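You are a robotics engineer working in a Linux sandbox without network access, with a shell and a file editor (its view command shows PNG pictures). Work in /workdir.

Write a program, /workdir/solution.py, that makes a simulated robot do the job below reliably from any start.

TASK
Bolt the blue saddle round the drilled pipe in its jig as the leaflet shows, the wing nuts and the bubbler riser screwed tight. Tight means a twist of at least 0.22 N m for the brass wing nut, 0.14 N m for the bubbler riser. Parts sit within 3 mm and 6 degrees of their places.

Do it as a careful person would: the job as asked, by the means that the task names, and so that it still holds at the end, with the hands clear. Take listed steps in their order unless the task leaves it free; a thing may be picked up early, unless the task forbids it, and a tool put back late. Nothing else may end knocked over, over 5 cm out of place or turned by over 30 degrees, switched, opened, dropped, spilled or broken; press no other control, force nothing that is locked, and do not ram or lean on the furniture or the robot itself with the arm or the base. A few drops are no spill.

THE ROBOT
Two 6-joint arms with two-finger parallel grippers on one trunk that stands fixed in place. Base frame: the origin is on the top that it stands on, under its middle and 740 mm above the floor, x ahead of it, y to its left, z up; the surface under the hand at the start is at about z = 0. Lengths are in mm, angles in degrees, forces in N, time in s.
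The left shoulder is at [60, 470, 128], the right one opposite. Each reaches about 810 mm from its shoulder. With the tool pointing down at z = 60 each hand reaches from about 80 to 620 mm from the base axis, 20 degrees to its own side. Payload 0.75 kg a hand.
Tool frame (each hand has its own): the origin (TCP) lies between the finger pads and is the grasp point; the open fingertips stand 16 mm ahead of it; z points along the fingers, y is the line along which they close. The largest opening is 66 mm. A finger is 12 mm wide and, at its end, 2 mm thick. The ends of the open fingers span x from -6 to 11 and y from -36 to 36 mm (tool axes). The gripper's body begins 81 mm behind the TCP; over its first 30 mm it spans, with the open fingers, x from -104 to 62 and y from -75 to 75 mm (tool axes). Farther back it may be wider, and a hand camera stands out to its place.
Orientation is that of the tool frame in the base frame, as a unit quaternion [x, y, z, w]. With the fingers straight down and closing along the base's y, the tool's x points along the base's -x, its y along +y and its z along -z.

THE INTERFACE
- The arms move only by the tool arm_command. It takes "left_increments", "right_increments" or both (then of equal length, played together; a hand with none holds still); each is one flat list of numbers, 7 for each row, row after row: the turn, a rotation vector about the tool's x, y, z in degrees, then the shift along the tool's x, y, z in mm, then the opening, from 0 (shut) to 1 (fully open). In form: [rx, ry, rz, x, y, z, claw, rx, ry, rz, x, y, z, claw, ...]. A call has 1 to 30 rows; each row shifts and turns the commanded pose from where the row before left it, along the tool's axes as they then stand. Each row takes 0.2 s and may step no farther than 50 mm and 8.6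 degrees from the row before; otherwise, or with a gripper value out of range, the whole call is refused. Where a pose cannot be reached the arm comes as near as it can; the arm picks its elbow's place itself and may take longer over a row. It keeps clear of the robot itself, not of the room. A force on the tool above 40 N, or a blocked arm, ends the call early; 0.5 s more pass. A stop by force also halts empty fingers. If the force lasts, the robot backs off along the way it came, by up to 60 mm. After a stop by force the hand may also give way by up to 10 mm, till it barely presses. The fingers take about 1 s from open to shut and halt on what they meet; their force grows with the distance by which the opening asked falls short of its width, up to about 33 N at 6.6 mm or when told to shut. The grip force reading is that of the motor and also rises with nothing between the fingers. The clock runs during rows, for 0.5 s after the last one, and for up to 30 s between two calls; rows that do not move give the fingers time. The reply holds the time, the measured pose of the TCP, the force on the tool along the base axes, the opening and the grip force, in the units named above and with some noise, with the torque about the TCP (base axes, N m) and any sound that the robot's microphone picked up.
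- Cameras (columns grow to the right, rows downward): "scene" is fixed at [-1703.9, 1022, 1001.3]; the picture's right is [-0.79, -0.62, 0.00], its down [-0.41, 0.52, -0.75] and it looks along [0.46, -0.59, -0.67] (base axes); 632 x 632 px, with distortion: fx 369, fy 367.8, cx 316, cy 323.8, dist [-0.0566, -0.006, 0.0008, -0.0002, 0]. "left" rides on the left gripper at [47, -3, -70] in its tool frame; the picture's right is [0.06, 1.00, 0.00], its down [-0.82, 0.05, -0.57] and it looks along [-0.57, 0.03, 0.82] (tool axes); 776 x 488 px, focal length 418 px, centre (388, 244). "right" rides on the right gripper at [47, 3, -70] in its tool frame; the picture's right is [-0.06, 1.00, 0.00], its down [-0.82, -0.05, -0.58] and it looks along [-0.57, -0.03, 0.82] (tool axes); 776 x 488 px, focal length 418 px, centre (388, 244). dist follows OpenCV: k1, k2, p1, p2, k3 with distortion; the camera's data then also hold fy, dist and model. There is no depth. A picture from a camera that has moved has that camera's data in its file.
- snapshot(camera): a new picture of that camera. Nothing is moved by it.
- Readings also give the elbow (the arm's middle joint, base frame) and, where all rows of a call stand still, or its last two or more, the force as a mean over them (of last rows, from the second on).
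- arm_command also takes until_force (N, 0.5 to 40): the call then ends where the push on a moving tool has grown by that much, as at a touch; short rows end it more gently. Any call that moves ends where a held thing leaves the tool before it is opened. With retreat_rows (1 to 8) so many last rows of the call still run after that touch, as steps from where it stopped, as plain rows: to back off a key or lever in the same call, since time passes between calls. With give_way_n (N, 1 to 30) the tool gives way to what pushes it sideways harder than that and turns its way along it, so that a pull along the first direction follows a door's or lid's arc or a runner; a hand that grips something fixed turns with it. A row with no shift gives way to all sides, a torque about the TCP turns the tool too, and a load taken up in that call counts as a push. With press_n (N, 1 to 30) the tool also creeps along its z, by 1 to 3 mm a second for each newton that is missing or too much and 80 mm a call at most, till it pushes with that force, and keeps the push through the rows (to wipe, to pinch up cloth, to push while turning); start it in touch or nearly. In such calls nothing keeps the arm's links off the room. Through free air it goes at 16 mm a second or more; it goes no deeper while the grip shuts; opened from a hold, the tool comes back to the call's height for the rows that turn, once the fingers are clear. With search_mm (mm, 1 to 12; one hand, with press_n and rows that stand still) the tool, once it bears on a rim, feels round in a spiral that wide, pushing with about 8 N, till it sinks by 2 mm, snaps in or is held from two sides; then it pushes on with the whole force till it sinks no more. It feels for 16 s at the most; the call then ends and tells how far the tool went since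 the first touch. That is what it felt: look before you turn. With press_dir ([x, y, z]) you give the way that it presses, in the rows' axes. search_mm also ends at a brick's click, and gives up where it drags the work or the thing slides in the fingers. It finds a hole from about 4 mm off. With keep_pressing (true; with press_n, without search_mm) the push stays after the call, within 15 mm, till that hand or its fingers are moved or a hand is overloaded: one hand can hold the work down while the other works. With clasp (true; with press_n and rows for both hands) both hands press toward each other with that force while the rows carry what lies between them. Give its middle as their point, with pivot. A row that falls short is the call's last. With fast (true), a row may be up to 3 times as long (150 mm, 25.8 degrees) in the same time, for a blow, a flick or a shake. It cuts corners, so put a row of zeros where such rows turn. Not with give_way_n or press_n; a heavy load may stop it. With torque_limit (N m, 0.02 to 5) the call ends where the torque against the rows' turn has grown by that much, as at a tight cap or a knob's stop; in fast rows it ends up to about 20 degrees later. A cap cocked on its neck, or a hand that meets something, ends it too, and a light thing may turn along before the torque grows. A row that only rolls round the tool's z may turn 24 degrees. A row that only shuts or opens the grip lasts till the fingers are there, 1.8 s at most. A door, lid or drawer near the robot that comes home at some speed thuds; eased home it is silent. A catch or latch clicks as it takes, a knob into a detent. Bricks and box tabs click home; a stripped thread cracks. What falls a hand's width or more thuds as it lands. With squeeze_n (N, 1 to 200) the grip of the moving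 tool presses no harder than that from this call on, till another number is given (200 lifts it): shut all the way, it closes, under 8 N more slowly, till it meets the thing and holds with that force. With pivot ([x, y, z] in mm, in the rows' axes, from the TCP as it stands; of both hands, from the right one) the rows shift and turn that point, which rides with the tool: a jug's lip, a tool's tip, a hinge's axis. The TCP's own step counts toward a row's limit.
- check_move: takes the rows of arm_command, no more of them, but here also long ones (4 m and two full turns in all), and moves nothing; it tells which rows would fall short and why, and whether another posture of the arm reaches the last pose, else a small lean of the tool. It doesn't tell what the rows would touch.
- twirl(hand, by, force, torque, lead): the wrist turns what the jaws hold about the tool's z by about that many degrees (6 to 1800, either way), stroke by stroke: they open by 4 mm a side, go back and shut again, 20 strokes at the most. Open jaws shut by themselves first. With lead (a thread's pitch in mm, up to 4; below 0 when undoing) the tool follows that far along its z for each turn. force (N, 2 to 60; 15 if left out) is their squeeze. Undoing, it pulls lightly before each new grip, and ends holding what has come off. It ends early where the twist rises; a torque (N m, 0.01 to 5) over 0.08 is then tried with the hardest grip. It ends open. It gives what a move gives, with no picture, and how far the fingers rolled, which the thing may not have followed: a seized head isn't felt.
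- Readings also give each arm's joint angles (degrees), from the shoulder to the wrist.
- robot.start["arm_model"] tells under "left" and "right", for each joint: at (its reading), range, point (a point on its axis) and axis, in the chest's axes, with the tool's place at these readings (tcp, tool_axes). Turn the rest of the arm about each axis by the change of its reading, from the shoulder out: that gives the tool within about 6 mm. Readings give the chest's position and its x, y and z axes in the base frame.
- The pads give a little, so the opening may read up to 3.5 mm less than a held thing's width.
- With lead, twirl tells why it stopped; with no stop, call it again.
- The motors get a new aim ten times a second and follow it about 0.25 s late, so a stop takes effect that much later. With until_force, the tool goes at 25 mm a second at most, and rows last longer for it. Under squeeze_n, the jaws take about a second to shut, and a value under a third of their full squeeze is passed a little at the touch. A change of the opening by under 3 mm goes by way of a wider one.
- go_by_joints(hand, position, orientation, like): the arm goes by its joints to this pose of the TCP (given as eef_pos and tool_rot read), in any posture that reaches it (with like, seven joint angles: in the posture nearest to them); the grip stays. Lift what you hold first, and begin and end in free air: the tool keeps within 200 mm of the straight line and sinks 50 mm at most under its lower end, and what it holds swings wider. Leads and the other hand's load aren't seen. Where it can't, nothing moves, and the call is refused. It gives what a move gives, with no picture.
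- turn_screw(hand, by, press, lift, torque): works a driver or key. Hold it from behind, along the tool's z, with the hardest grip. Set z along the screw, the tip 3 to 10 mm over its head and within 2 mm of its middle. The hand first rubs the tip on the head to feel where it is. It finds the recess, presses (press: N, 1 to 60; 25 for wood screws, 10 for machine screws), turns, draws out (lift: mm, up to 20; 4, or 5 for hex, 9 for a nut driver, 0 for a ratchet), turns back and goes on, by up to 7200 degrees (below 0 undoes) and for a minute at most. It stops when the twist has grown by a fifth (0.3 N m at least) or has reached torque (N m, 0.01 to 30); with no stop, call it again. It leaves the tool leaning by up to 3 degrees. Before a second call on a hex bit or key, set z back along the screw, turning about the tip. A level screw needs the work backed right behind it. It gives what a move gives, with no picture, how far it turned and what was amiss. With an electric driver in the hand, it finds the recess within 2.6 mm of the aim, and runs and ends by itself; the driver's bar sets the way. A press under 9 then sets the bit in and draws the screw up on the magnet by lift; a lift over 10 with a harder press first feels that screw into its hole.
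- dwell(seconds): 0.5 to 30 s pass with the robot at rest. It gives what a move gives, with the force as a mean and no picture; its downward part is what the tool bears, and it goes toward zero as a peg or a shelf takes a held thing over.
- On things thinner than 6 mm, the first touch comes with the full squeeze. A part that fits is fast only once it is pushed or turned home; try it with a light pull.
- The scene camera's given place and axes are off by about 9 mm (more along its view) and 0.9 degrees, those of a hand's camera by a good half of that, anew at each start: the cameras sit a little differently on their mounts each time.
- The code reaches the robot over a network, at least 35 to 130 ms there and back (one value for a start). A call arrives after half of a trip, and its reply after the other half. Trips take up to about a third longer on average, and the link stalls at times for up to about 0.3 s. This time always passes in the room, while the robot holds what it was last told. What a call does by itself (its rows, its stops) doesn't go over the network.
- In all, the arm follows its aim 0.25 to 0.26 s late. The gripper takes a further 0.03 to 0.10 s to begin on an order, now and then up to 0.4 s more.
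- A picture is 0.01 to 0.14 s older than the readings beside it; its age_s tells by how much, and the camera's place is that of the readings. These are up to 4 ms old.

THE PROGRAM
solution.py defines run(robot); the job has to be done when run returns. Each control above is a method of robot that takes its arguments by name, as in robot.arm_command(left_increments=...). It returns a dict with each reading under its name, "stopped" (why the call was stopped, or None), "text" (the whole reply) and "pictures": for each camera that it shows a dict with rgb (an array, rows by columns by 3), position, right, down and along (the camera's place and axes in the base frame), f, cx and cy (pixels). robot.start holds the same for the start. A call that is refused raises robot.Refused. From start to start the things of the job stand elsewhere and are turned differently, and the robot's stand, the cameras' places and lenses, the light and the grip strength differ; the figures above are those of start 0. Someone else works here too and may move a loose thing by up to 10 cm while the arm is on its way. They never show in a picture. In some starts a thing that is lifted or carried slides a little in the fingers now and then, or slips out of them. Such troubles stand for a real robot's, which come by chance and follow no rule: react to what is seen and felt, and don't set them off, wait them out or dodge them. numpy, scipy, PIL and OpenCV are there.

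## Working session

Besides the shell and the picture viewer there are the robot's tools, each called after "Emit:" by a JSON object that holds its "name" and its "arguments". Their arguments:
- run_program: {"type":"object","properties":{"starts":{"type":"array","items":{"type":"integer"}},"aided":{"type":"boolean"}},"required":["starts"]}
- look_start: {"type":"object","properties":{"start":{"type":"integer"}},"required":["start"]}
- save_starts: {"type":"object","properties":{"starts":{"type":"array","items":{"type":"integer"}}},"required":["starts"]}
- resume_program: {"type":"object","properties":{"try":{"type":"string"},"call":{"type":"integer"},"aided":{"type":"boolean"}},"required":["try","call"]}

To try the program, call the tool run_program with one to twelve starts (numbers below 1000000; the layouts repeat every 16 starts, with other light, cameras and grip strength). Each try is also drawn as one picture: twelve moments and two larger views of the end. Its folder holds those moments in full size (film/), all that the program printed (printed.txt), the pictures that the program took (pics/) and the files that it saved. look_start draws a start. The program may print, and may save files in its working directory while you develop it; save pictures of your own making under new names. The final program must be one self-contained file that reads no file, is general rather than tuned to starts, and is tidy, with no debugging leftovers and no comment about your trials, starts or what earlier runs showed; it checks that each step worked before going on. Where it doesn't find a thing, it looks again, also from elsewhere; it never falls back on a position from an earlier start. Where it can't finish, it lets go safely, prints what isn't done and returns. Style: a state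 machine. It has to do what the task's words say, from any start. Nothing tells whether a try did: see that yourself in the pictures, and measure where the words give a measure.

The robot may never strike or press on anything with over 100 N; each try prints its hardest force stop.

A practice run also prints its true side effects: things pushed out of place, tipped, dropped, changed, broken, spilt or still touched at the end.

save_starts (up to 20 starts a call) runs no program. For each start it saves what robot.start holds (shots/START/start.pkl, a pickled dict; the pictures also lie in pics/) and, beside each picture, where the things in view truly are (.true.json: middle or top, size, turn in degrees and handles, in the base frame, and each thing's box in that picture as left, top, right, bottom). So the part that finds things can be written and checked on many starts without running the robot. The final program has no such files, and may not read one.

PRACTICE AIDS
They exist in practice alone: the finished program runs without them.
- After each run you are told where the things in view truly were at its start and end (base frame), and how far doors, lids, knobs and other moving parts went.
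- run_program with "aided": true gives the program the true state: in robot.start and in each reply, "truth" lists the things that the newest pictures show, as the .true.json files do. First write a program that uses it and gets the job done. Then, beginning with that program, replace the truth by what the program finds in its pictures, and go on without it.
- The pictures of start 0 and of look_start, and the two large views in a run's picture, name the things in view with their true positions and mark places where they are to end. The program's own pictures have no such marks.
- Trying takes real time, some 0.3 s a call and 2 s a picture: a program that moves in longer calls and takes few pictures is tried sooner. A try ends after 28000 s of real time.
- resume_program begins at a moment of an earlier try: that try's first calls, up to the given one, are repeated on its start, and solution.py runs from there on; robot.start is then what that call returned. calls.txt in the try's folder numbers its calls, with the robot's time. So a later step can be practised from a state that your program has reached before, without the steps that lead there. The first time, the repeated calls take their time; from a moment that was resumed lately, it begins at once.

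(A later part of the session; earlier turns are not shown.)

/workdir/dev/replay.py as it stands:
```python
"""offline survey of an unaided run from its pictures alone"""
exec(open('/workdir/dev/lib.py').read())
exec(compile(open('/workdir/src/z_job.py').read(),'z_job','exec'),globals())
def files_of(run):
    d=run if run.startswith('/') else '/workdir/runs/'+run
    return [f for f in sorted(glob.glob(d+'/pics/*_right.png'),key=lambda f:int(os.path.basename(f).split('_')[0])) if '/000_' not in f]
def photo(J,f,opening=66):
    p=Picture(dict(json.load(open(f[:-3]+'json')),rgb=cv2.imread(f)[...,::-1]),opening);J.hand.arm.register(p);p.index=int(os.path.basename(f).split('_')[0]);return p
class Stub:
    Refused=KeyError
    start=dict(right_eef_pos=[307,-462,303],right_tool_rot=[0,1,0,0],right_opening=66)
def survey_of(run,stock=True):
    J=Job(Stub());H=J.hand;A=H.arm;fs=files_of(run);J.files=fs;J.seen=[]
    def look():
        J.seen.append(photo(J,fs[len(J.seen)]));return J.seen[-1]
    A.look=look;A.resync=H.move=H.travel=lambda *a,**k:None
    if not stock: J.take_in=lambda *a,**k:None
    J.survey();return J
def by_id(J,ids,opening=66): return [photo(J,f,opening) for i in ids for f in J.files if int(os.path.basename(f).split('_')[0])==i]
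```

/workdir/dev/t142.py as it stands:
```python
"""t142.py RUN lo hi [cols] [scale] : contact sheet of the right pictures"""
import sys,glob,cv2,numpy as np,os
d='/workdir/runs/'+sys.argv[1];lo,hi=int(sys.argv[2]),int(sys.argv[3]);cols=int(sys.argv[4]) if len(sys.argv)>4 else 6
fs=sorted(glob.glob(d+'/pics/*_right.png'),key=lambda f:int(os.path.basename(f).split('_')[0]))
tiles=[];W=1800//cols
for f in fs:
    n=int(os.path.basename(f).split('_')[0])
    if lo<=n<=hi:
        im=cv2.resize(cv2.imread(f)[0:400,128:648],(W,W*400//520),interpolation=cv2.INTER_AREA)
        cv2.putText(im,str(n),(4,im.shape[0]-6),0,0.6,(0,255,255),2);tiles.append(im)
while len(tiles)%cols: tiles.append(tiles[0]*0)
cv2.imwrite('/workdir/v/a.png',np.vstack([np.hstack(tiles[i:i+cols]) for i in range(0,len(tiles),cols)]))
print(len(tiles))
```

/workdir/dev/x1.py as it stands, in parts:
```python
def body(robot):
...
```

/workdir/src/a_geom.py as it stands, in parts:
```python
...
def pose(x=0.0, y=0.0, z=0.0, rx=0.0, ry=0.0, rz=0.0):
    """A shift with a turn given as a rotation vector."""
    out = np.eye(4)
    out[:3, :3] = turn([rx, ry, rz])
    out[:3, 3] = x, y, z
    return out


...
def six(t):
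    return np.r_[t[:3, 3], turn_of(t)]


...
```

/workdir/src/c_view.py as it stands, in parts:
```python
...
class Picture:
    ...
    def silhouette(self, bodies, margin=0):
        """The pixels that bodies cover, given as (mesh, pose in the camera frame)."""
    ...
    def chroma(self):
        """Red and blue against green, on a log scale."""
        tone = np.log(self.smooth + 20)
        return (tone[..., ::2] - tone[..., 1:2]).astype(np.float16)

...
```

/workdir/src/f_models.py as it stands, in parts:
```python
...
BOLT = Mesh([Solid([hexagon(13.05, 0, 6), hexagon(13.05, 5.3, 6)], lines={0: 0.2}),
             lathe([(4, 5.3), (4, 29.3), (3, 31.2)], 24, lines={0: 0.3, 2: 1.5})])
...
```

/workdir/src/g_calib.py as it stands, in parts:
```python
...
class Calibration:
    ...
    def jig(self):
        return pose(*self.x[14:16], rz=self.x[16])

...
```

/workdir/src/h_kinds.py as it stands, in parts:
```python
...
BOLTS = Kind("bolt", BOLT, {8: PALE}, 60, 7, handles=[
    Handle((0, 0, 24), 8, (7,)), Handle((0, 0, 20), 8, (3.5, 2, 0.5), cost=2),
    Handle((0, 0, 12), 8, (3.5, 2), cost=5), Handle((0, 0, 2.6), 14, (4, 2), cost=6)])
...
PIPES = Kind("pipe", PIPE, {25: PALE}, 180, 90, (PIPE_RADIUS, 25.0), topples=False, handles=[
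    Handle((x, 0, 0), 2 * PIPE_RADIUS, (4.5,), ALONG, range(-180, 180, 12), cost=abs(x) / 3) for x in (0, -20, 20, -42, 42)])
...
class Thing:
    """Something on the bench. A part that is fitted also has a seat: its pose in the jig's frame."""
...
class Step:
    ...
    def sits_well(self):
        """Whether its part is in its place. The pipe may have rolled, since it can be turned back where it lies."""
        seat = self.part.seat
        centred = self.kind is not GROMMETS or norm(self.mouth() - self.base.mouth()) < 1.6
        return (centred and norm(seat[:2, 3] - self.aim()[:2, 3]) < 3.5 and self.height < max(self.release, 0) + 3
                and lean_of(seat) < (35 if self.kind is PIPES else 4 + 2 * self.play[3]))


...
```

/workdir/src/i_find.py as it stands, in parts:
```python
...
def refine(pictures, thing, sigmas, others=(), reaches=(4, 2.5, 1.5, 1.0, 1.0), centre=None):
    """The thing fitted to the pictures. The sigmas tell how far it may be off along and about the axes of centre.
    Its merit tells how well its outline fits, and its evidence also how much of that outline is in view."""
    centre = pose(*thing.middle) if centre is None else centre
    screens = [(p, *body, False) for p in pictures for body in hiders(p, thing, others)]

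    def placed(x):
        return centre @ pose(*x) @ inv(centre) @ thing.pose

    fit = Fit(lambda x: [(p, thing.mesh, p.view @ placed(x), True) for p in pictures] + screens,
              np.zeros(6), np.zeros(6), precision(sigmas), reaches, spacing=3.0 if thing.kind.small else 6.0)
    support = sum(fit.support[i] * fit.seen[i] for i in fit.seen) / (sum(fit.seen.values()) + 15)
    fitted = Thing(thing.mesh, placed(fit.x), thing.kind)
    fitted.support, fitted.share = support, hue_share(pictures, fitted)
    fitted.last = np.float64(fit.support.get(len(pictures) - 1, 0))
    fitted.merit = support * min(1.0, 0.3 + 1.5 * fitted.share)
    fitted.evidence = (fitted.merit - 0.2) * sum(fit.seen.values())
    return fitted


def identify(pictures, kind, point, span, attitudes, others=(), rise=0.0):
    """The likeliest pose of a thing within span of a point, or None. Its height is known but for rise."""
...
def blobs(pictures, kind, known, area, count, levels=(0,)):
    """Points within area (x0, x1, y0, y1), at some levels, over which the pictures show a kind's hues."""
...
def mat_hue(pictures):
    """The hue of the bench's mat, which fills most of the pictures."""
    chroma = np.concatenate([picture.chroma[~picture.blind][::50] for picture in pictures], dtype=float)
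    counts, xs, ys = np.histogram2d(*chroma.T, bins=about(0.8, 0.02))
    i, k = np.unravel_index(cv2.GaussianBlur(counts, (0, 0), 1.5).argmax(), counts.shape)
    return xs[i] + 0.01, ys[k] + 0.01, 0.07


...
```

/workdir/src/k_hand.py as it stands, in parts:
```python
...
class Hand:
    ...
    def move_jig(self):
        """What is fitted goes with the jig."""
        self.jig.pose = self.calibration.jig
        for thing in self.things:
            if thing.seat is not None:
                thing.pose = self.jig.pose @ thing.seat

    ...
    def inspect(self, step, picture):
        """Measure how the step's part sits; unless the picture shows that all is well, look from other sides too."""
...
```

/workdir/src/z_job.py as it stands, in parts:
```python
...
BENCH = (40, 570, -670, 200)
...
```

Emit:
{"name": "run_program", "arguments": {"starts": [2014,2016,2017,2018,2019,2020,2021,2022]}}

```text
start 2014: the program ran to its end; ended at 1005 s after 701 calls; force stops 0; side effects: none; picture: runs/041_start2014/film.png
truly, at the start (base frame, mm): lower saddle half middle [301.0, -6.0, 10.0], turned -122.0 degrees; drilled pipe middle [430.0, -184.0, 25.0], turned -88.0 degrees; orange grommet middle [424.0, -11.0, 11.0], turned -52.0 degrees; saddle outlet middle [486.0, -458.0, 22.0], turned 14.0 degrees; saddle bolt middle [371.0, -137.0, 15.0], turned -37.0 degrees; brass wing nut middle [306.0, -364.0, 12.0], turned -136.0 degrees; brass wing nut middle [442.0, -363.0, 12.0], turned 9.0 degrees; bubbler riser middle [186.0, -108.0, 44.0], turned 157.0 degrees; washer board middle [299.0, 121.0, 8.0], turned -93.0 degrees; tray middle [380.0, 225.0, 12.0], turned -90.0 degrees; new diaphragm middle [270.0, 245.0, 16.0], turned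 -90.0 degrees; pipe rest middle [429.0, -184.0, 11.0], turned -88.0 degrees; saddle leaflet middle [612.0, -140.0, 133.0], turned -91.0 degrees; torn diaphragm middle [440.0, 330.0, 16.0], turned -90.0 degrees
truly, at the end (base frame, mm): lower saddle half middle [300.0, -189.0, 37.0], turned 90.0 degrees; drilled pipe middle [300.0, -189.0, 48.0], turned -90.0 degrees; orange grommet middle [300.0, -189.0, 68.0], turned -53.0 degrees; saddle outlet middle [300.0, -189.0, 72.0], turned 90.0 degrees; saddle bolt middle [260.0, -190.0, 51.0], turned -156.0 degrees; saddle washer middle [260.0, -190.0, 56.0], turned 143.0 degrees; saddle bolt middle [340.0, -190.0, 52.0], turned -160.0 degrees; brass wing nut middle [260.0, -190.0, 69.0], turned -42.0 degrees; bubbler riser middle [301.0, -189.0, 127.0], turned -63.0 degrees; valve leaflet middle [629.0, 460.0, 133.0], turned -90.0 degrees; torn diaphragm middle [440.0, 330.0, 16.0], turned -90.0 degrees; pipe rest middle [430.0, -184.0, 11.0], turned -88.0 degrees; tray middle [380.0, 225.0, 12.0], turned -90.0 degrees; saddle leaflet middle [612.0, -140.0, 133.0], turned -91.0 degrees; new diaphragm middle [270.0, 245.0, 16.0], turned -90.0 degrees; washer board middle [299.0, 121.0, 8.0], turned -93.0 degrees
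Setback: the fingers do not get round the bolt
Setback: the pipe does not lie true
Done: the saddle is bolted round the pipe; the wing nuts and the riser are tight.

start 2016: the program ran to its end; ended at 1033 s after 737 calls; force stops 0; side effects: none; picture: runs/041_start2016/film.png
truly, at the start (base frame, mm): lower saddle half middle [94.0, -146.0, 10.0], turned 149.0 degrees; drilled pipe middle [470.0, -127.0, 17.0], turned 90.0 degrees; saddle outlet middle [212.0, -449.0, 22.0], turned 105.0 degrees; saddle bolt middle [331.0, 4.0, 15.0], turned 65.0 degrees; brass wing nut middle [330.0, -553.0, 12.0], turned 142.0 degrees; bubbler riser middle [433.0, -507.0, 44.0], turned -47.0 degrees; torn diaphragm middle [440.0, 330.0, 16.0], turned -90.0 degrees; valve leaflet middle [629.0, 460.0, 133.0], turned -90.0 degrees; green valve bonnet middle [350.0, 650.0, 29.0], turned -90.0 degrees; tray middle [380.0, 225.0, 12.0], turned -90.0 degrees; new diaphragm middle [270.0, 245.0, 16.0], turned -90.0 degrees; pipe rest middle [425.0, -190.0, 11.0], turned -90.0 degrees; test gauge middle [245.0, -600.0, 44.0], turned -90.0 degrees; washer board middle [376.0, 119.0, 8.0], turned -91.0 degrees; saddle leaflet middle [607.0, -192.0, 133.0], turned -91.0 degrees; pump parts board middle [160.0, -600.0, 10.0], turned -90.0 degrees
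truly, at the end (base frame, mm): drilled pipe middle [300.0, -191.0, 49.0], turned 90.0 degrees; saddle outlet middle [300.0, -190.0, 73.0], turned 90.0 degrees; saddle bolt middle [260.0, -190.0, 51.0], turned 145.0 degrees; saddle washer middle [260.0, -190.0, 56.0], turned 102.0 degrees; brass wing nut middle [260.0, -190.0, 69.0], turned 142.0 degrees; bubbler riser middle [300.0, -190.0, 128.0], turned 174.0 degrees; torn diaphragm middle [440.0, 330.0, 16.0], turned -90.0 degrees; valve leaflet middle [629.0, 460.0, 133.0], turned -90.0 degrees; green valve bonnet middle [350.0, 650.0, 29.0], turned -90.0 degrees; tray middle [380.0, 225.0, 12.0], turned -90.0 degrees; pipe rest middle [425.0, -190.0, 11.0], turned -90.0 degrees; new diaphragm middle [270.0, 245.0, 16.0], turned -90.0 degrees; saddle leaflet middle [607.0, -192.0, 133.0], turned -91.0 degrees; washer board middle [376.0, 119.0, 8.0], turned -91.0 degrees
Setback: the grommet does not go in
Done: the saddle is bolted round the pipe; the wing nuts and the riser are tight.

start 2017: the program ran to its end; ended at 856 s after 595 calls; force stops 0; side effects: none; picture: runs/041_start2017/film.png
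truly, at the start (base frame, mm): lower saddle half middle [136.0, -19.0, 10.0], turned -175.0 degrees; drilled pipe middle [414.0, -262.0, 25.0], turned -110.0 degrees; saddle outlet middle [392.0, -480.0, 22.0], turned -105.0 degrees; saddle bolt middle [347.0, 97.0, 15.0], turned 2.0 degrees; saddle bolt middle [341.0, 61.0, 15.0], turned -69.0 degrees; brass wing nut middle [309.0, -370.0, 12.0], turned 51.0 degrees; bubbler riser middle [178.0, -307.0, 44.0], turned 5.0 degrees; washer board middle [203.0, 118.0, 8.0], turned -95.0 degrees; new diaphragm middle [270.0, 245.0, 16.0], turned -90.0 degrees; tray middle [380.0, 225.0, 12.0], turned -90.0 degrees; pipe rest middle [413.0, -261.0, 11.0], turned -110.0 degrees; saddle leaflet middle [610.0, -228.0, 133.0], turned -93.0 degrees; torn diaphragm middle [440.0, 330.0, 16.0], turned -90.0 degrees; test gauge middle [245.0, -600.0, 44.0], turned -90.0 degrees
truly, at the end (base frame, mm): lower saddle half middle [300.0, -189.0, 36.0], turned 91.0 degrees; drilled pipe middle [300.0, -189.0, 48.0], turned -89.0 degrees; saddle outlet middle [300.0, -189.0, 72.0], turned -89.0 degrees; saddle bolt middle [260.0, -190.0, 51.0], turned 24.0 degrees; saddle washer middle [260.0, -189.0, 56.0], turned -17.0 degrees; saddle bolt middle [340.0, -190.0, 52.0], turned -99.0 degrees; brass wing nut middle [340.0, -190.0, 68.0], turned -7.0 degrees; brass wing nut middle [260.0, -190.0, 69.0], turned -38.0 degrees; bubbler riser middle [300.0, -189.0, 127.0], turned 154.0 degrees; valve leaflet middle [629.0, 460.0, 133.0], turned -90.0 degrees; torn diaphragm middle [440.0, 330.0, 16.0], turned -90.0 degrees; pipe rest middle [413.0, -261.0, 11.0], turned -110.0 degrees; green valve bonnet middle [350.0, 650.0,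 29.0], turned -90.0 degrees; saddle leaflet middle [610.0, -228.0, 133.0], turned -93.0 degrees; tray middle [380.0, 225.0, 12.0], turned -90.0 degrees; new diaphragm middle [270.0, 245.0, 16.0], turned -90.0 degrees
Done: the saddle is bolted round the pipe; the wing nuts and the riser are tight.

start 2018: the program ran to its end; ended at 964 s after 687 calls; force stops 0; side effects: none; picture: runs/041_start2018/film.png
truly, at the start (base frame, mm): lower saddle half middle [182.0, 92.0, 10.0], turned 134.0 degrees; drilled pipe middle [429.0, -124.0, 25.0], turned -97.0 degrees; orange grommet middle [422.0, 98.0, 19.0], turned -56.0 degrees; saddle outlet middle [140.0, -306.0, 22.0], turned 106.0 degrees; saddle bolt middle [384.0, 15.0, 15.0], turned -9.0 degrees; saddle bolt middle [450.0, -327.0, 15.0], turned 166.0 degrees; brass wing nut middle [498.0, -419.0, 12.0], turned -3.0 degrees; brass wing nut middle [358.0, -414.0, 12.0], turned 123.0 degrees; bubbler riser middle [228.0, -453.0, 44.0], turned -104.0 degrees; torn diaphragm middle [440.0, 330.0, 16.0], turned -90.0 degrees; green valve bonnet middle [350.0, 650.0, 29.0], turned -90.0 degrees; valve leaflet middle [629.0, 460.0, 133.0], turned -90.0 degrees; tray middle [380.0, 225.0, 12.0], turned -90.0 degrees; new diaphragm middle [270.0, 245.0, 16.0], turned -90.0 degrees; pipe rest middle [428.0, -124.0, 11.0], turned -97.0 degrees; washer board middle [338.0, 113.0, 8.0], turned -92.0 degrees
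truly, at the end (base frame, mm): drilled pipe middle [300.0, -191.0, 48.0], turned -90.0 degrees; saddle outlet middle [300.0, -190.0, 72.0], turned 90.0 degrees; saddle bolt middle [260.0, -190.0, 51.0], turned -36.0 degrees; saddle washer middle [260.0, -189.0, 56.0], turned 179.0 degrees; brass wing nut middle [260.0, -190.0, 69.0], turned -35.0 degrees; brass wing nut middle [340.0, -190.0, 68.0], turned 165.0 degrees; bubbler riser middle [301.0, -190.0, 127.0], turned 87.0 degrees; torn diaphragm middle [440.0, 330.0, 16.0], turned -90.0 degrees; valve leaflet middle [629.0, 460.0, 133.0], turned -90.0 degrees; green valve bonnet middle [350.0, 650.0, 29.0], turned -90.0 degrees; tray middle [380.0, 225.0, 12.0], turned -90.0 degrees; new diaphragm middle [270.0, 245.0, 16.0], turned -90.0 degrees; pipe rest middle [429.0, -124.0, 11.0], turned -97.0 degrees; saddle leaflet middle [608.0, -164.0, 133.0], turned -90.0 degrees; washer board middle [338.0, 113.0, 8.0], turned -93.0 degrees
Setback: the grommet sits badly
Setback: the pipe does not lie true
Done: the saddle is bolted round the pipe; the wing nuts and the riser are tight.

start 2019: the program ran to its end; ended at 1273 s after 1104 calls; force stops 6, the hardest at 45 N; side effects: tp spring1 tipped; tp spring1 was pushed out of place; picture: runs/041_start2019/film.png
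truly, at the start (base frame, mm): lower saddle half middle [181.0, -78.0, 10.0], turned -146.0 degrees; drilled pipe middle [430.0, -212.0, 25.0], turned -90.0 degrees; saddle outlet middle [471.0, -483.0, 22.0], turned 173.0 degrees; saddle bolt middle [380.0, -56.0, 15.0], turned -34.0 degrees; brass wing nut middle [425.0, -370.0, 12.0], turned -131.0 degrees; brass wing nut middle [326.0, -433.0, 12.0], turned -179.0 degrees; bubbler riser middle [154.0, -176.0, 44.0], turned 144.0 degrees; valve leaflet middle [629.0, 460.0, 133.0], turned -90.0 degrees; torn diaphragm middle [440.0, 330.0, 16.0], turned -90.0 degrees; green valve bonnet middle [350.0, 650.0, 29.0], turned -90.0 degrees; pipe rest middle [429.0, -212.0, 11.0], turned -90.0 degrees; tray middle [380.0, 225.0, 12.0], turned -90.0 degrees; new diaphragm middle [270.0, 245.0, 16.0], turned -90.0 degrees; pump parts board middle [160.0, -600.0, 10.0], turned -90.0 degrees
truly, at the end (base frame, mm): lower saddle half middle [181.0, -78.0, 10.0], turned -146.0 degrees; drilled pipe middle [430.0, -212.0, 25.0], turned -90.0 degrees; saddle outlet middle [471.0, -483.0, 22.0], turned 173.0 degrees; saddle bolt middle [352.0, -528.0, 15.0], turned -107.0 degrees; brass wing nut middle [326.0, -433.0, 12.0], turned -179.0 degrees; bubbler riser middle [154.0, -176.0, 44.0], turned 144.0 degrees; pump parts board middle [160.0, -599.0, 10.0], turned -90.0 degrees; valve leaflet middle [629.0, 460.0, 133.0], turned -90.0 degrees; torn diaphragm middle [440.0, 330.0, 16.0], turned -90.0 degrees; green valve bonnet middle [350.0, 650.0, 29.0], turned -90.0 degrees; pump leaflet middle [459.0, -835.0, 133.0], turned -90.0 degrees; tray middle [380.0, 225.0, 12.0], turned -90.0 degrees; pipe rest middle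 [429.0, -212.0, 11.0], turned -90.0 degrees; new diaphragm middle [270.0, 245.0, 16.0], turned -90.0 degrees; pump block middle [211.0, -835.0, 60.0], turned -90.0 degrees; brass check cap middle [70.0, -710.0, 10.0], turned -90.0 degrees
Setback: the bolt is not where it was
Setback: no bolt is to be seen
Setback: no bolt is to be seen
Setback: the bolt is not where it was
Setback: no bolt is to be seen
Setback: the bolt is not where it was
Setback: the bolt is not in its place
Setback: the arm was stopped
Setback: the arm was stopped
Setback: the arm was stopped
Not done: bolt, lower saddle half, pipe, grommet, saddle outlet, washer, washer, wing nut, wing nut, bubbler riser - the arm was stopped

start 2020: the program ran to its end; ended at 931 s after 647 calls; force stops 0; side effects: none; picture: runs/041_start2020/film.png
truly, at the start (base frame, mm): lower saddle half middle [152.0, -136.0, 10.0], turned -28.0 degrees; drilled pipe middle [420.0, -174.0, 25.0], turned -91.0 degrees; saddle outlet middle [509.0, -514.0, 22.0], turned -5.0 degrees; saddle bolt middle [357.0, -440.0, 15.0], turned -18.0 degrees; bubbler riser middle [360.0, -493.0, 44.0], turned -151.0 degrees; valve leaflet middle [629.0, 460.0, 133.0], turned -90.0 degrees; torn diaphragm middle [440.0, 330.0, 16.0], turned -90.0 degrees; test gauge middle [245.0, -600.0, 44.0], turned -90.0 degrees; green valve bonnet middle [350.0, 650.0, 29.0], turned -90.0 degrees; tray middle [380.0, 225.0, 12.0], turned -90.0 degrees; pipe rest middle [419.0, -174.0, 11.0], turned -91.0 degrees; pump parts board middle [160.0, -600.0, 10.0], turned -90.0 degrees
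truly, at the end (base frame, mm): drilled pipe middle [300.0, -190.0, 48.0], turned -90.0 degrees; saddle outlet middle [301.0, -189.0, 72.0], turned 90.0 degrees; saddle bolt middle [260.0, -190.0, 51.0], turned 84.0 degrees; saddle washer middle [260.0, -190.0, 56.0], turned 127.0 degrees; brass wing nut middle [260.0, -190.0, 69.0], turned 138.0 degrees; bubbler riser middle [301.0, -189.0, 127.0], turned 54.0 degrees; pipe rest middle [420.0, -174.0, 11.0], turned -91.0 degrees; valve leaflet middle [629.0, 460.0, 133.0], turned -90.0 degrees; torn diaphragm middle [440.0, 330.0, 16.0], turned -90.0 degrees; green valve bonnet middle [350.0, 650.0, 29.0], turned -90.0 degrees; saddle leaflet middle [607.0, -117.0, 133.0], turned -87.0 degrees; tray middle [380.0, 225.0, 12.0], turned -90.0 degrees; washer board middle [352.0, 119.0, 8.0], turned -87.0 degrees
Setback: the pipe does not lie true
Setback: the grommet is not where it was
Done: the saddle is bolted round the pipe; the wing nuts and the riser are tight.

start 2021: the program ran to its end; ended at 1124 s after 839 calls; force stops 0; side effects: none; picture: runs/041_start2021/film.png
truly, at the start (base frame, mm): lower saddle half middle [160.0, -40.0, 10.0], turned 0.0 degrees; drilled pipe middle [420.0, -96.0, 25.0], turned -91.0 degrees; orange grommet middle [437.0, 110.0, 10.0], turned -111.0 degrees; saddle outlet middle [109.0, -263.0, 22.0], turned 24.0 degrees; saddle bolt middle [291.0, 44.0, 15.0], turned 32.0 degrees; saddle washer middle [285.0, 107.0, 17.0], turned -93.0 degrees; saddle washer middle [340.0, 104.0, 17.0], turned -93.0 degrees; brass wing nut middle [373.0, -227.0, 12.0], turned 98.0 degrees; brass wing nut middle [344.0, -354.0, 12.0], turned -157.0 degrees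; bubbler riser middle [450.0, -431.0, 44.0], turned 168.0 degrees; washer board middle [340.0, 104.0, 8.0], turned -93.0 degrees; pipe rest middle [419.0, -96.0, 11.0], turned -91.0 degrees; new diaphragm middle [270.0, 245.0, 16.0], turned -90.0 degrees; tray middle [380.0, 225.0, 12.0], turned -90.0 degrees; saddle leaflet middle [578.0, -156.0, 133.0], turned -90.0 degrees; test gauge middle [245.0, -600.0, 44.0], turned -90.0 degrees
truly, at the end (base frame, mm): drilled pipe middle [300.0, -191.0, 48.0], turned -90.0 degrees; orange grommet middle [301.0, -191.0, 67.0], turned -98.0 degrees; saddle outlet middle [300.0, -190.0, 72.0], turned 90.0 degrees; saddle bolt middle [260.0, -190.0, 52.0], turned 21.0 degrees; saddle washer middle [260.0, -190.0, 56.0], turned 168.0 degrees; saddle washer middle [340.0, -190.0, 56.0], turned 58.0 degrees; brass wing nut middle [260.0, -190.0, 68.0], turned -3.0 degrees; bubbler riser middle [300.0, -191.0, 127.0], turned 21.0 degrees; valve leaflet middle [629.0, 460.0, 133.0], turned -90.0 degrees; pipe rest middle [419.0, -96.0, 11.0], turned -91.0 degrees; saddle leaflet middle [578.0, -156.0, 133.0], turned -90.0 degrees; tray middle [380.0, 225.0, 12.0], turned -90.0 degrees; new diaphragm middle [270.0, 245.0, 16.0], turned -90.0 degrees; washer board middle [340.0, 104.0, 8.0], turned -93.0 degrees
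Setback: the lower saddle half is not in the hand
Setback: the saddle outlet is not in the hand
Done: the saddle is bolted round the pipe; the wing nuts and the riser are tight.

start 2022: the program ran to its end; ended at 1681 s after 1179 calls; force stops 0; side effects: none; picture: runs/041_start2022/film.png
truly, at the start (base frame, mm): lower saddle half middle [188.0, 27.0, 10.0], turned -164.0 degrees; drilled pipe middle [406.0, -179.0, 25.0], turned -99.0 degrees; saddle outlet middle [449.0, -410.0, 22.0], turned -152.0 degrees; saddle bolt middle [483.0, -156.0, 15.0], turned -158.0 degrees; bubbler riser middle [211.0, -418.0, 44.0], turned -61.0 degrees; valve leaflet middle [629.0, 460.0, 133.0], turned -90.0 degrees; torn diaphragm middle [440.0, 330.0, 16.0], turned -90.0 degrees; green valve bonnet middle [350.0, 650.0, 29.0], turned -90.0 degrees; saddle leaflet middle [624.0, -267.0, 133.0], turned -91.0 degrees; test gauge middle [245.0, -600.0, 44.0], turned -90.0 degrees; pipe rest middle [405.0, -179.0, 11.0], turned -99.0 degrees; tray middle [380.0, 225.0, 12.0], turned -90.0 degrees; pump parts board middle [160.0, -600.0, 10.0], turned -90.0 degrees
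truly, at the end (base frame, mm): lower saddle half middle [300.0, -189.0, 36.0], turned 90.0 degrees; drilled pipe middle [300.0, -189.0, 48.0], turned -90.0 degrees; orange grommet middle [303.0, -189.0, 67.0], turned -78.0 degrees; saddle outlet middle [414.0, -280.0, 33.0], turned -132.0 degrees; saddle bolt middle [340.0, -190.0, 51.0], turned -36.0 degrees; saddle washer middle [260.0, -190.0, 47.0], turned 150.0 degrees; saddle bolt middle [260.0, -190.0, 51.0], turned 152.0 degrees; saddle washer middle [340.0, -190.0, 47.0], turned 53.0 degrees; brass wing nut middle [260.0, -190.0, 68.0], turned -83.0 degrees; brass wing nut middle [340.0, -190.0, 68.0], turned 17.0 degrees; bubbler riser middle [211.0, -418.0, 44.0], turned -61.0 degrees; pipe rest middle [408.0, -179.0, 11.0], turned -97.0 degrees; valve leaflet middle [629.0, 460.0, 133.0], turned -90.0 degrees; torn diaphragm middle [440.0, 330.0, 16.0], turned -90.0 degrees; green valve bonnet middle [350.0, 650.0, 29.0], turned -90.0 degrees; tray middle [380.0, 225.0, 12.0], turned -90.0 degrees
Setback: the pipe does not lie true
Setback: the pipe does not lie true
Setback: the fingers did not get between the wings
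Setback: the wing nut does not get tight
Setback: the wing nut does not get tight
Setback: the wing nut does not get tight
Setback: the wing nut does not get tight
Setback: the wing nut does not get tight
Setback: the wing nut does not get tight
Setback: the wing nut does not get tight
Setback: the wing nut does not get tight
Setback: the wing nut does not get tight
Setback: the wing nut does not get tight
Setback: the wing nut does not get tight
Not done: wing nut, wing nut, bubbler riser - the wing nut does not get tight
```

```bash
cd /workdir; python3 dev/t142.py 041_start2022 230 460 8; cp v/a.png v/b.png; python3 dev/t142.py 041_start2019 57 330 10
```

```text
40
80
```

View /workdir/v/b.png

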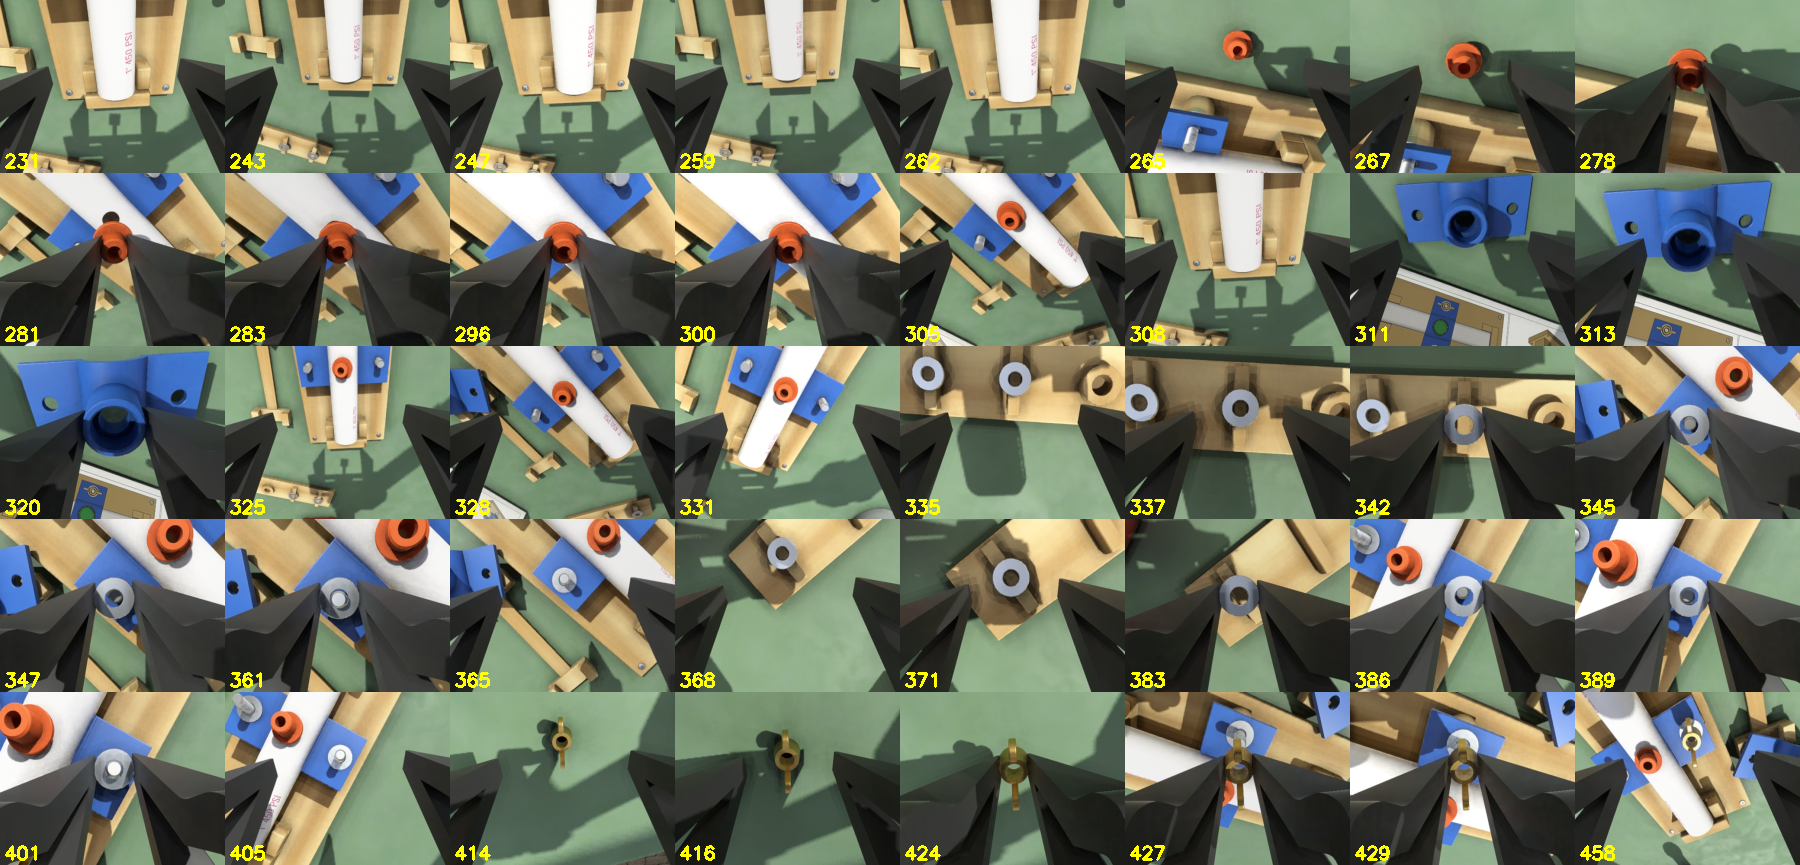

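View /workdir/v/a.png

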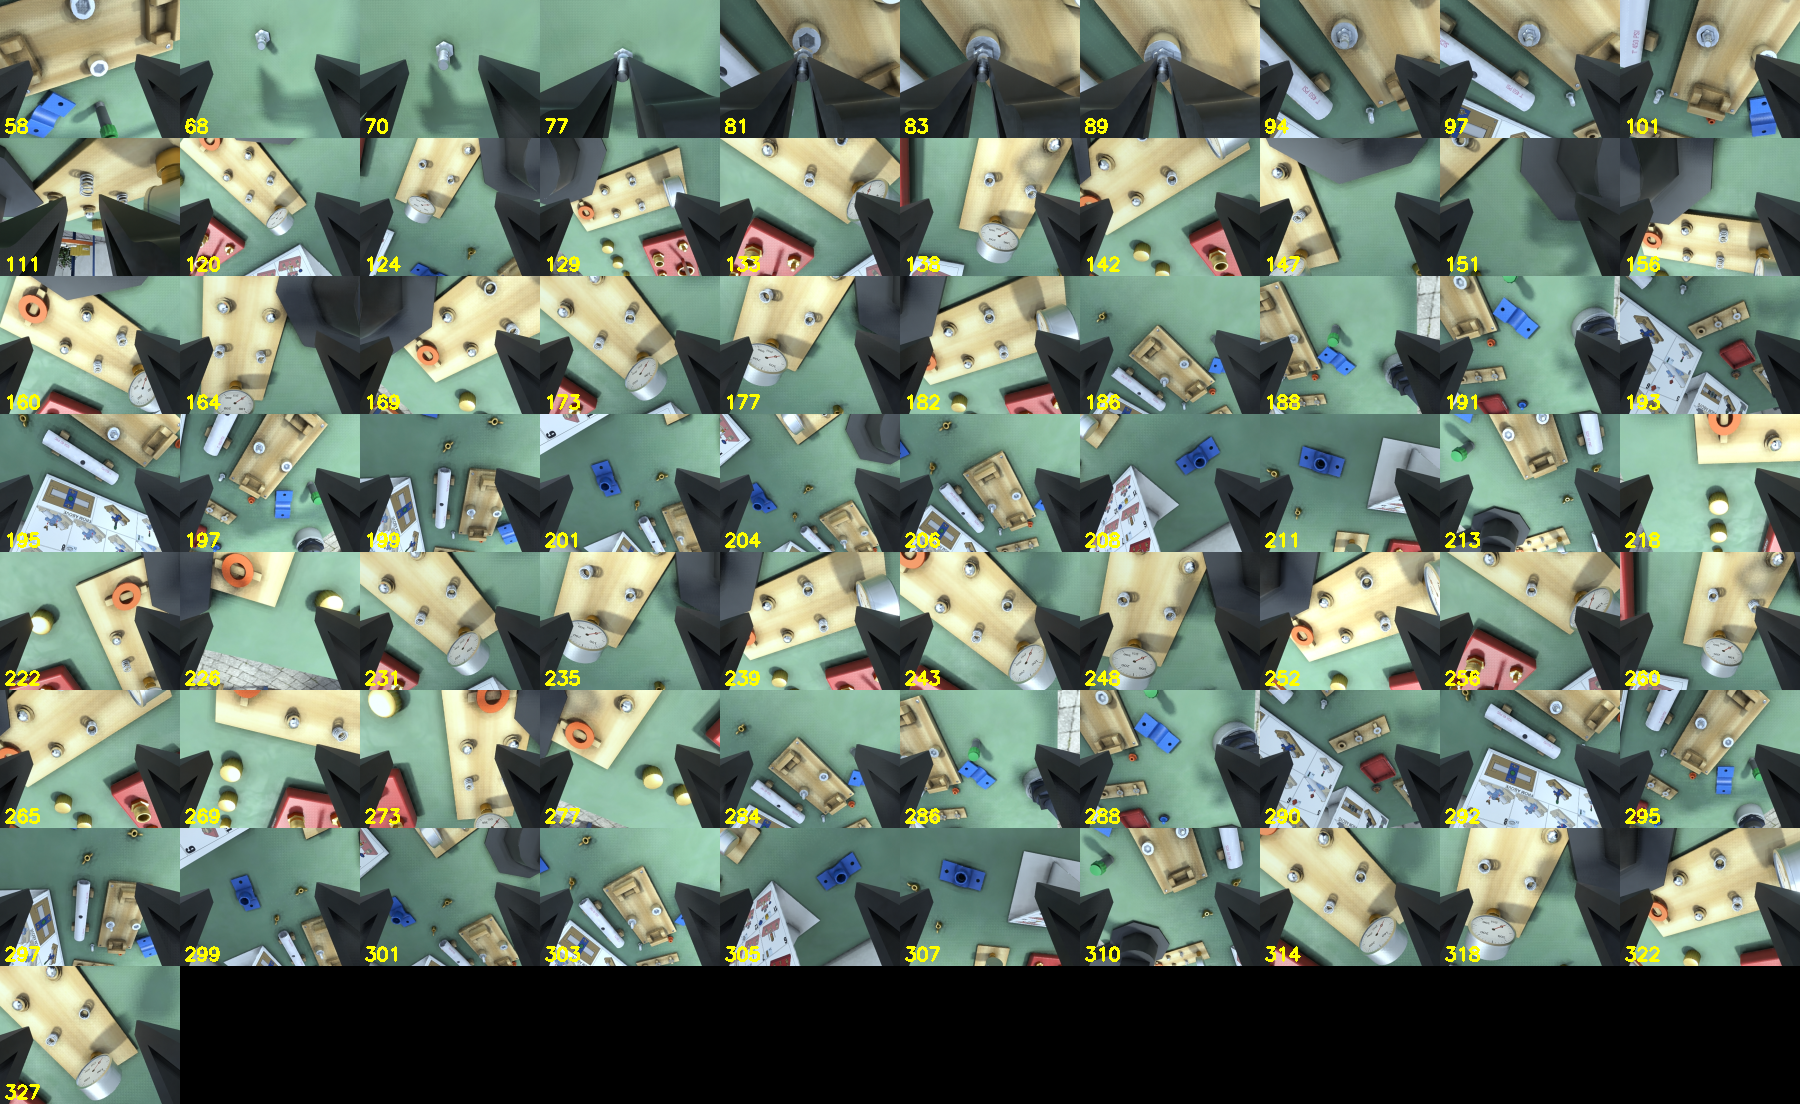

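```bash
cd /workdir; sed -n 1,75p src/c_view.py; cat > dev/t146.py <<'E'
exec(open('/workdir/dev/replay.py').read())
J=survey_of('041_start2019');H=J.hand
b=Thing(BOLT,pose(380+H.jig.pose[0,3]-300,-56+H.jig.pose[1,3]+190),BOLTS)
known=[t for t in H.things if t.kind is not BOLTS]
t=identify(J.seen,BOLTS,b.pose[:3,3],12,BOLTS.upright,known);print('true',six(t.pose),t.merit,t.support,t.share)
print([p for p in blobs(J.seen,BOLTS,known,BENCH,14)])
for p in J.seen:
    m=p.silhouette([t.body(p)])&~p.blind;m=cv2.erode(m.astype(np.uint8),np.ones((3,3)))>0
    pi=next(x for x in H.things if x.kind is PIPES);m2=cv2.erode((p.silhouette([pi.body(p)])&~p.blind).astype(np.uint8),np.ones((5,5)))>0
    print(p.index,m.sum(),np.median(p.chroma[m].astype(float),0) if m.any() else '', 'pipe',np.median(p.chroma[m2].astype(float),0) if m2.any() else '','mat',np.round(mat_hue([p]),2))
E
python3 dev/t146.py 2>&1 | sed 's/np.float64//g;s/array//g'
```

```text
# ---------------------------------------------------------------- pictures and edge fitting

OPPONENT = np.array([[0.35, 0.45, 0.20], [1.10, -1.10, 0.0], [-0.45, -0.45, 0.90]], np.float32)


class Picture:
    """One picture of a hand camera, taken with the fingers at some opening; 'blind' marks the pixels that they cover."""

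    def __init__(self, data, opening):
        u, _, v = np.linalg.svd(np.array([data["right"], data["down"], data["along"]], float).T)
        self.given, self.opening = frame(data["position"], u @ v), opening
        self.rgb = np.ascontiguousarray(data["rgb"][..., :3])
        self.height, self.width = self.rgb.shape[:2]
        self.f = float(data["f"])
        self.centre = np.array([data["cx"], data["cy"]], float) - 0.5
        self.set_blind(np.zeros((self.height, self.width), bool))

    @property
    def smooth(self):
        return cv2.GaussianBlur(self.rgb.astype(np.float32), (0, 0), 0.7)

    @lru_cache(5)
    def colour(self):
        """Brightness and two opponent colours."""
        return self.smooth @ OPPONENT.T

    def set_blind(self, mask):
        self.blind = mask
        self.edge_bins.cache_clear()

    def project(self, points):
        return points[..., :2] / np.maximum(points[..., 2:], 1.0) * self.f + self.centre

    def look_up(self, image, pixels):
        u = np.clip(np.rint(pixels[..., 0]), 0, self.width - 1).astype(int)
        v = np.clip(np.rint(pixels[..., 1]), 0, self.height - 1).astype(int)
        return image[v, u]

    def shows(self, pixels, margin=3):
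        inside = ((pixels >= margin) & (pixels < [self.width - margin, self.height - margin])).all(-1)
        return inside & ~self.look_up(self.blind, pixels)

    def silhouette(self, bodies, margin=0):
        """The pixels that bodies cover, given as (mesh, pose in the camera frame)."""
        mask = np.zeros((self.height, self.width), np.uint8)
        for mesh, t in bodies:
            quads = apply(t, mesh.points)[mesh.quads[mesh.facing(inv(t)[:3, 3])]]
            for quad in self.project(quads[(quads[..., 2] > 5).all(1)]):
                cv2.fillConvexPoly(mask, np.rint(quad).astype(np.int32), 1)
        return cv2.dilate(mask, cv2.getStructuringElement(cv2.MORPH_ELLIPSE, (2 * margin + 1,) * 2)) > 0

    @cached_property
    def chroma(self):
        """Red and blue against green, on a log scale."""
        tone = np.log(self.smooth + 20)
        return (tone[..., ::2] - tone[..., 1:2]).astype(np.float16)

    def likeness(self, hues, pixels):
        """How much the pixels look like one of the hues, from 0 to 1."""
        chroma = self.look_up(self.chroma, pixels).astype(float)
        return np.max([np.exp(-0.5 * (norm(chroma - hue[:2]) / hue[2]) ** 2) for hue in hues], 0)

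    @lru_cache(14)
    def edge_bins(self, spread):
        """For eight directions, how clearly an edge runs across that direction, in percent."""
        tone = np.log(self.smooth + 30) @ (OPPONENT * np.float32([[0.6], [1.0], [1.0]])).T
        tone = cv2.GaussianBlur(tone, (0, 0), 0.45 * spread)
        dx, dy = cv2.Sobel(tone, -1, 1, 0, scale=1 / 8), cv2.Sobel(tone, -1, 0, 1, scale=1 / 8)
        xx, xy, yy = (np.einsum("ijk,ijk->ij", a, b) for a, b in ((dx, dx), (dx, dy), (dy, dy)))
        gain = 100 * ~self.blind / (xx + yy + (0.05 / (0.8 + 0.45 * spread)) ** 2)
        level, slant = np.float32((xx - yy) * gain), np.float32(2 * xy * gain)
        bins = np.stack([np.rint(np.maximum(level * cos + slant * sin, -30)).astype(np.int8)
                         for cos, sin, _ in circle(1, 0, 8).astype(np.float32)], -1)
        bins[[0, -1]] = bins[:, [0, -1]] = 0
        return bins
[  -0.2    -0.68    4.38   -0.54   -0.62    3.85   -0.58    4.49    0.41    0.24    0.13   -1.26    0.15    0.45  297.31 -181.25    1.46] [(([497. , -48. ,   0. ,   0. ,   0. ,   7.5]), (1.14357440256997)), (([ 376. , -824. ,    0. ,    0. ,    0. ,    1.5]), (0.5284579565465243))]
  hole 0.6 [ 0.  0.  0.  2.  0. -0.]
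  found pipe [(([ 427.47, -200.54,   23.69,    1.56,    1.59,   91.15]), (0.7))]
  found saddle outlet [(([ 475.96, -470.42,    0.21,   -0.08,   -0.03,  174.05]), (0.76))]
  found lower saddle half [(([175.24, -72.36,  -0.54,   0.06,   0.1 ,  35.02]), (0.88))]
  found washer board [(([354.15,  81.05,  -1.06,   0.1 ,   0.13, -96.34]), (0.86))]
  found bubbler riser [(([ 150.3 , -170.68,   -0.03,   -0.11,    0.17,    1.7 ]), (0.82))]
  found grommet [(([264.49, -25.44,  -1.1 ,   0.05,   0.04,  -0.48]), (0.77))]
  found wing nut [(([ 329.32, -423.46,   -0.52,    0.  ,   -0.08,    2.95]), (0.86)), (([ 426.99, -358.84,   -0.6 ,   -0.04,   -0.04,   50.99]), (0.76))]
  found bolt [(([153.74,  45.57,  -1.63,  -0.  ,  -0.02,   6.07]), (0.61))]
  found washer [(([299.35,  87.3 ,  15.17,   0.05,  -0.02,  -0.84]), (0.8)), (([354.  ,  81.12,  15.15,   0.08,  -0.03,   1.49]), (0.79))]
  found bolt [(([ 190.75, -566.54,   30.92, -174.5 ,  -24.98,    1.12]), (0.64))]
true [373.54 -45.16  -1.34   0.09   0.01  53.04] 0.5156716231400191 0.8255623651429939 0.21642048694140806
[([ 192., -568.,    0.]), ([ 192., -620.,    0.]), ([ 124., -628.,    0.]), ([152.,  50.,   0.]), ([ 160., -628.,    0.]), ([ 188., -632.,    0.]), ([ 174., -570.,    0.]), ([ 122., -572.,    0.]), ([144.,  62.,   0.]), ([ 160., -424.,    0.]), ([  60., -636.,    0.]), ([ 110., -630.,    0.]), ([ 130., -584.,    0.]), ([ 132., -638.,    0.])]
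4 146 [-0.13  0.08] pipe [-0.09  0.07] mat [-0.27 -0.11  0.07]
7 0  pipe [-0.09  0.1 ] mat [-0.27 -0.13  0.07]
9 229 [-0.13  0.08] pipe [-0.1  0.1] mat [-0.27 -0.13  0.07]
11 349 [-0.11  0.08] pipe [-0.09  0.07] mat [-0.27 -0.09  0.07]
14 222 [-0.12  0.1 ] pipe [-0.09  0.08] mat [-0.29 -0.09  0.07]
16 253 [-0.11  0.08] pipe [-0.09  0.11] mat [-0.27 -0.11  0.07]
19 144 [-0.12  0.08] pipe [-0.09  0.1 ] mat [-0.27 -0.09  0.07]
21 103 [-0.13  0.08] pipe [-0.09  0.09] mat [-0.29 -0.09  0.07]
23 106 [-0.13  0.09] pipe [-0.09  0.1 ] mat [-0.27 -0.09  0.07]
26 142 [-0.13  0.08] pipe [-0.09  0.1 ] mat [-0.27 -0.11  0.07]
28 0  pipe  mat [-0.29 -0.09  0.07]
31 0  pipe [-0.09  0.1 ] mat [-0.27 -0.09  0.07]
33 0  pipe [-0.09  0.08] mat [-0.27 -0.11  0.07]
37 0  pipe [-0.09  0.09] mat [-0.25 -0.11  0.07]
40 0  pipe [-0.09  0.1 ] mat [-0.27 -0.09  0.07]
44 282 [-0.12  0.06] pipe [-0.09  0.1 ] mat [-0.09  0.05  0.07]
48 484 [-0.11  0.08] pipe [-0.09  0.1 ] mat [-0.27 -0.09  0.07]
51 642 [-0.12  0.07] pipe [-0.09  0.1 ] mat [-0.27 -0.11  0.07]
55 509 [-0.13  0.08] pipe [-0.09  0.09] mat [-0.27 -0.11  0.07]
58 549 [-0.17  0.08] pipe  mat [-0.27 -0.11  0.07]
```

```bash
cd /workdir; sed -n 140,200p src/e_arm.py; cat > dev/t147.py <<'E'
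exec(open('/workdir/dev/replay.py').read())
import contextlib
with contextlib.redirect_stdout(io.StringIO()): J=survey_of('041_start2022')
H=J.hand
for s in J.steps[:6]:
    s.part=next(t for t in H.things if t.kind is s.kind and t.seat is None);s.part.seat=s.seat.copy()
H.move_jig();s=J.steps[5]
P=by_id(J,[325,328,331]);H.look_at=lambda *a:P[1:]
try: H.inspect(s,P[0]);print(s.sits_well())
except Trouble as e: print('TROUBLE',e)
E
python3 dev/t147.py; for k in 'saddle outlet' 'lower saddle half' pipe 'bubbler riser' bolt washer grommet 'wing nut'; do echo -n "$k: "; cat runs/03[6-8]_*/out.txt | grep "seated $k" | sed "s/.*seated $k //" | awk '{print $1}' | sort -n | awk '{a[NR]=$1} END {for(i=1;i<=25&&i<=NR;i++) printf "%s ",a[i]; print " n="NR, "med", a[int(NR/2)]}'; done
```

```text
        return f" {len(steps)} (row" not in reply["text"]

    def send(self, commands, claw=None, hold=0, **options):
        """Play commanded poses, given as they would be read. Tells whether the arm got through them.
        The robot stops where a thing leaves the fingers; if they are not meant to hold it, the move is taken up again."""
        self.claw = self.claw if claw is None else claw
        grip = float(np.clip(self.claw / FULL_OPENING, 0, 1))
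        longer = 3 if options.get("fast") else 1
        rows, aims = [], [self.command]
        for command in commands:
            step = six(inv(aims[-1]) @ command)
            pieces = int(max(norm(step[:3]) / 49.0, norm(step[3:]) / 8.4) / longer) + 1
            for k in range(pieces, 0, -1):
                step = six(inv(aims[-1]) @ command) / k
                step = np.r_[step[:3].round(1), step[3:].round(2)]
                rows.append([*step[3:], *step[:3], grip])
                aims.append(aims[-1] @ pose(*step))
        rows += [[0.0] * 6 + [grip]] * hold
        for first in range(0, len(rows), 30):
            self.take(self.robot.arm_command(
                right_increments=[float(v) for row in rows[first:first + 30] for v in row], **options))
            self.command = aims[:first + 31][-1]
            if self.reply["stopped"] or "out of reach" in self.reply["text"]:
                self.command = self.read
                parted = re.search(r"row (\d+).*left the tool", str(self.reply["stopped"]))
                return bool(parted and grip) and self.send(aims[first + int(parted[1]):], None, hold, **options)
        return True

    def follow(self, poses, claw=None, hold=0, learn=True, slack=0.12, **options):
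        """Go through true poses, leading each joint by its friction."""
        at, aim = self.q, joints_for(self.command) + self.offsets
        way, turned_at, commands = np.zeros(6), at, []
        for target in poses:
            q = self.joints(target)
            moving = np.abs(q - at) > slack
            turned_at = np.where(moving & (np.sign(q - at) != way), at, turned_at)
            way, at = np.where(moving, np.sign(q - at), way), np.where(moving, q, at)
            aim = np.where(moving, q + self.lead(q, way), aim)
            commands.append(forward(np.clip(aim - self.offsets, JOINT_LOW + 0.5, JOINT_HIGH - 0.5)))
        done = self.send(commands, claw, hold, **options)
        if done and learn:
            for j in np.flatnonzero(np.abs(at - turned_at) > 0.6):
                miss = np.clip(at[j] - self.q[j], -0.6, 0.6)
                self.learned[:, j] += miss * np.where([way[j] < 0, way[j] > 0], 0.5, 0.15)
            self.learned = np.clip(self.learned, -1.2, 1.2)
        return done

    def move(self, *goals, step=40.0, swing=7.5, **how):
        poses, start = [], self.tool
        for goal in goals:
            poses += self.path(start, goal, step, swing)
            start = goal
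        return self.follow(poses, **how)

    def levers(self, point):
        """Where a point of the tool is, and how it goes for each degree of the three big joints."""
        q = self.q
        return slopes(lambda big: apply(self.base @ forward(np.r_[big, q[3:]]), point), q[:3])

    def resting(self, q):
        """The command under which joints that stand at q are not about to slip."""
  seated saddle outlet 0.38 0.38 [-1.02 -1.31 -3.9   0.28  1.25 -0.25] [-0.99 -1.33 45.4   1.18  0.8  89.75] 
  seated saddle outlet 0.4 0.4 [-0.06 -0.12 -8.67  0.14  0.3  -0.53] [-0.06 -0.13 40.63  0.34  0.13 89.47] 
True
saddle outlet: 0.3 0.33 0.37 0.39 0.43 0.45 0.5 0.51 0.51 0.52 0.53 0.55 0.55 0.55 0.55 0.56 0.56 0.57 0.57 0.58 0.59 0.6 0.6 0.6 0.61  n=131 med 0.7
lower saddle half: 0.8 0.82 0.84 0.84 0.84 0.85 0.85 0.85 0.85 0.86 0.86 0.87 0.87 0.88 0.89 0.89 0.9 0.9 0.91 0.91 0.92 0.93 0.93 0.94  n=24 med 0.87
pipe: 0.0 0.76 0.78 0.79 0.79 0.8 0.81 0.84 0.85 0.85 0.86 0.86 0.87 0.87 0.88 0.88 0.88 0.89 0.89 0.89 0.89 0.89 0.9 0.91 0.91  n=72 med 0.94
bubbler riser: 0.37 0.38 0.38 0.44 0.46 0.51 0.52 0.57 0.59 0.6 0.61 0.61 0.62 0.63 0.64 0.64 0.65 0.65 0.67 0.67 0.67 0.67 0.67 0.67 0.68  n=70 med 0.71
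bolt: 0.0 0.0 0.0 0.0 0.0 0.0 0.0 0.0 0.0 0.0 0.0 0.0 0.0 0.0 0.0 0.0 0.0 0.0 0.0 0.0 0.0 0.0 0.0 0.0 0.0  n=529 med 0.58
washer: 0.0 0.49 0.49 0.51 0.51 0.52 0.52 0.52 0.53 0.53 0.55 0.56 0.59 0.62 0.63 0.63 0.66 0.67 0.67 0.7 0.71 0.71 0.72 0.72 0.73  n=54 med 0.78
grommet: 0.0 0.0 0.0 0.37 0.46 0.48 0.7 0.73 0.76 0.76 0.76 0.77 0.77 0.78 0.79 0.79 0.8 0.8 0.8 0.81 0.81 0.81 0.82 0.82 0.82  n=33 med 0.79
wing nut: 0.32 0.35 0.38 0.38 0.4 0.41 0.42 0.45 0.45 0.45 0.46 0.47 0.47 0.47 0.48 0.49 0.49 0.49 0.49 0.49 0.49 0.5 0.5 0.5 0.5  n=220 med 0.68
```

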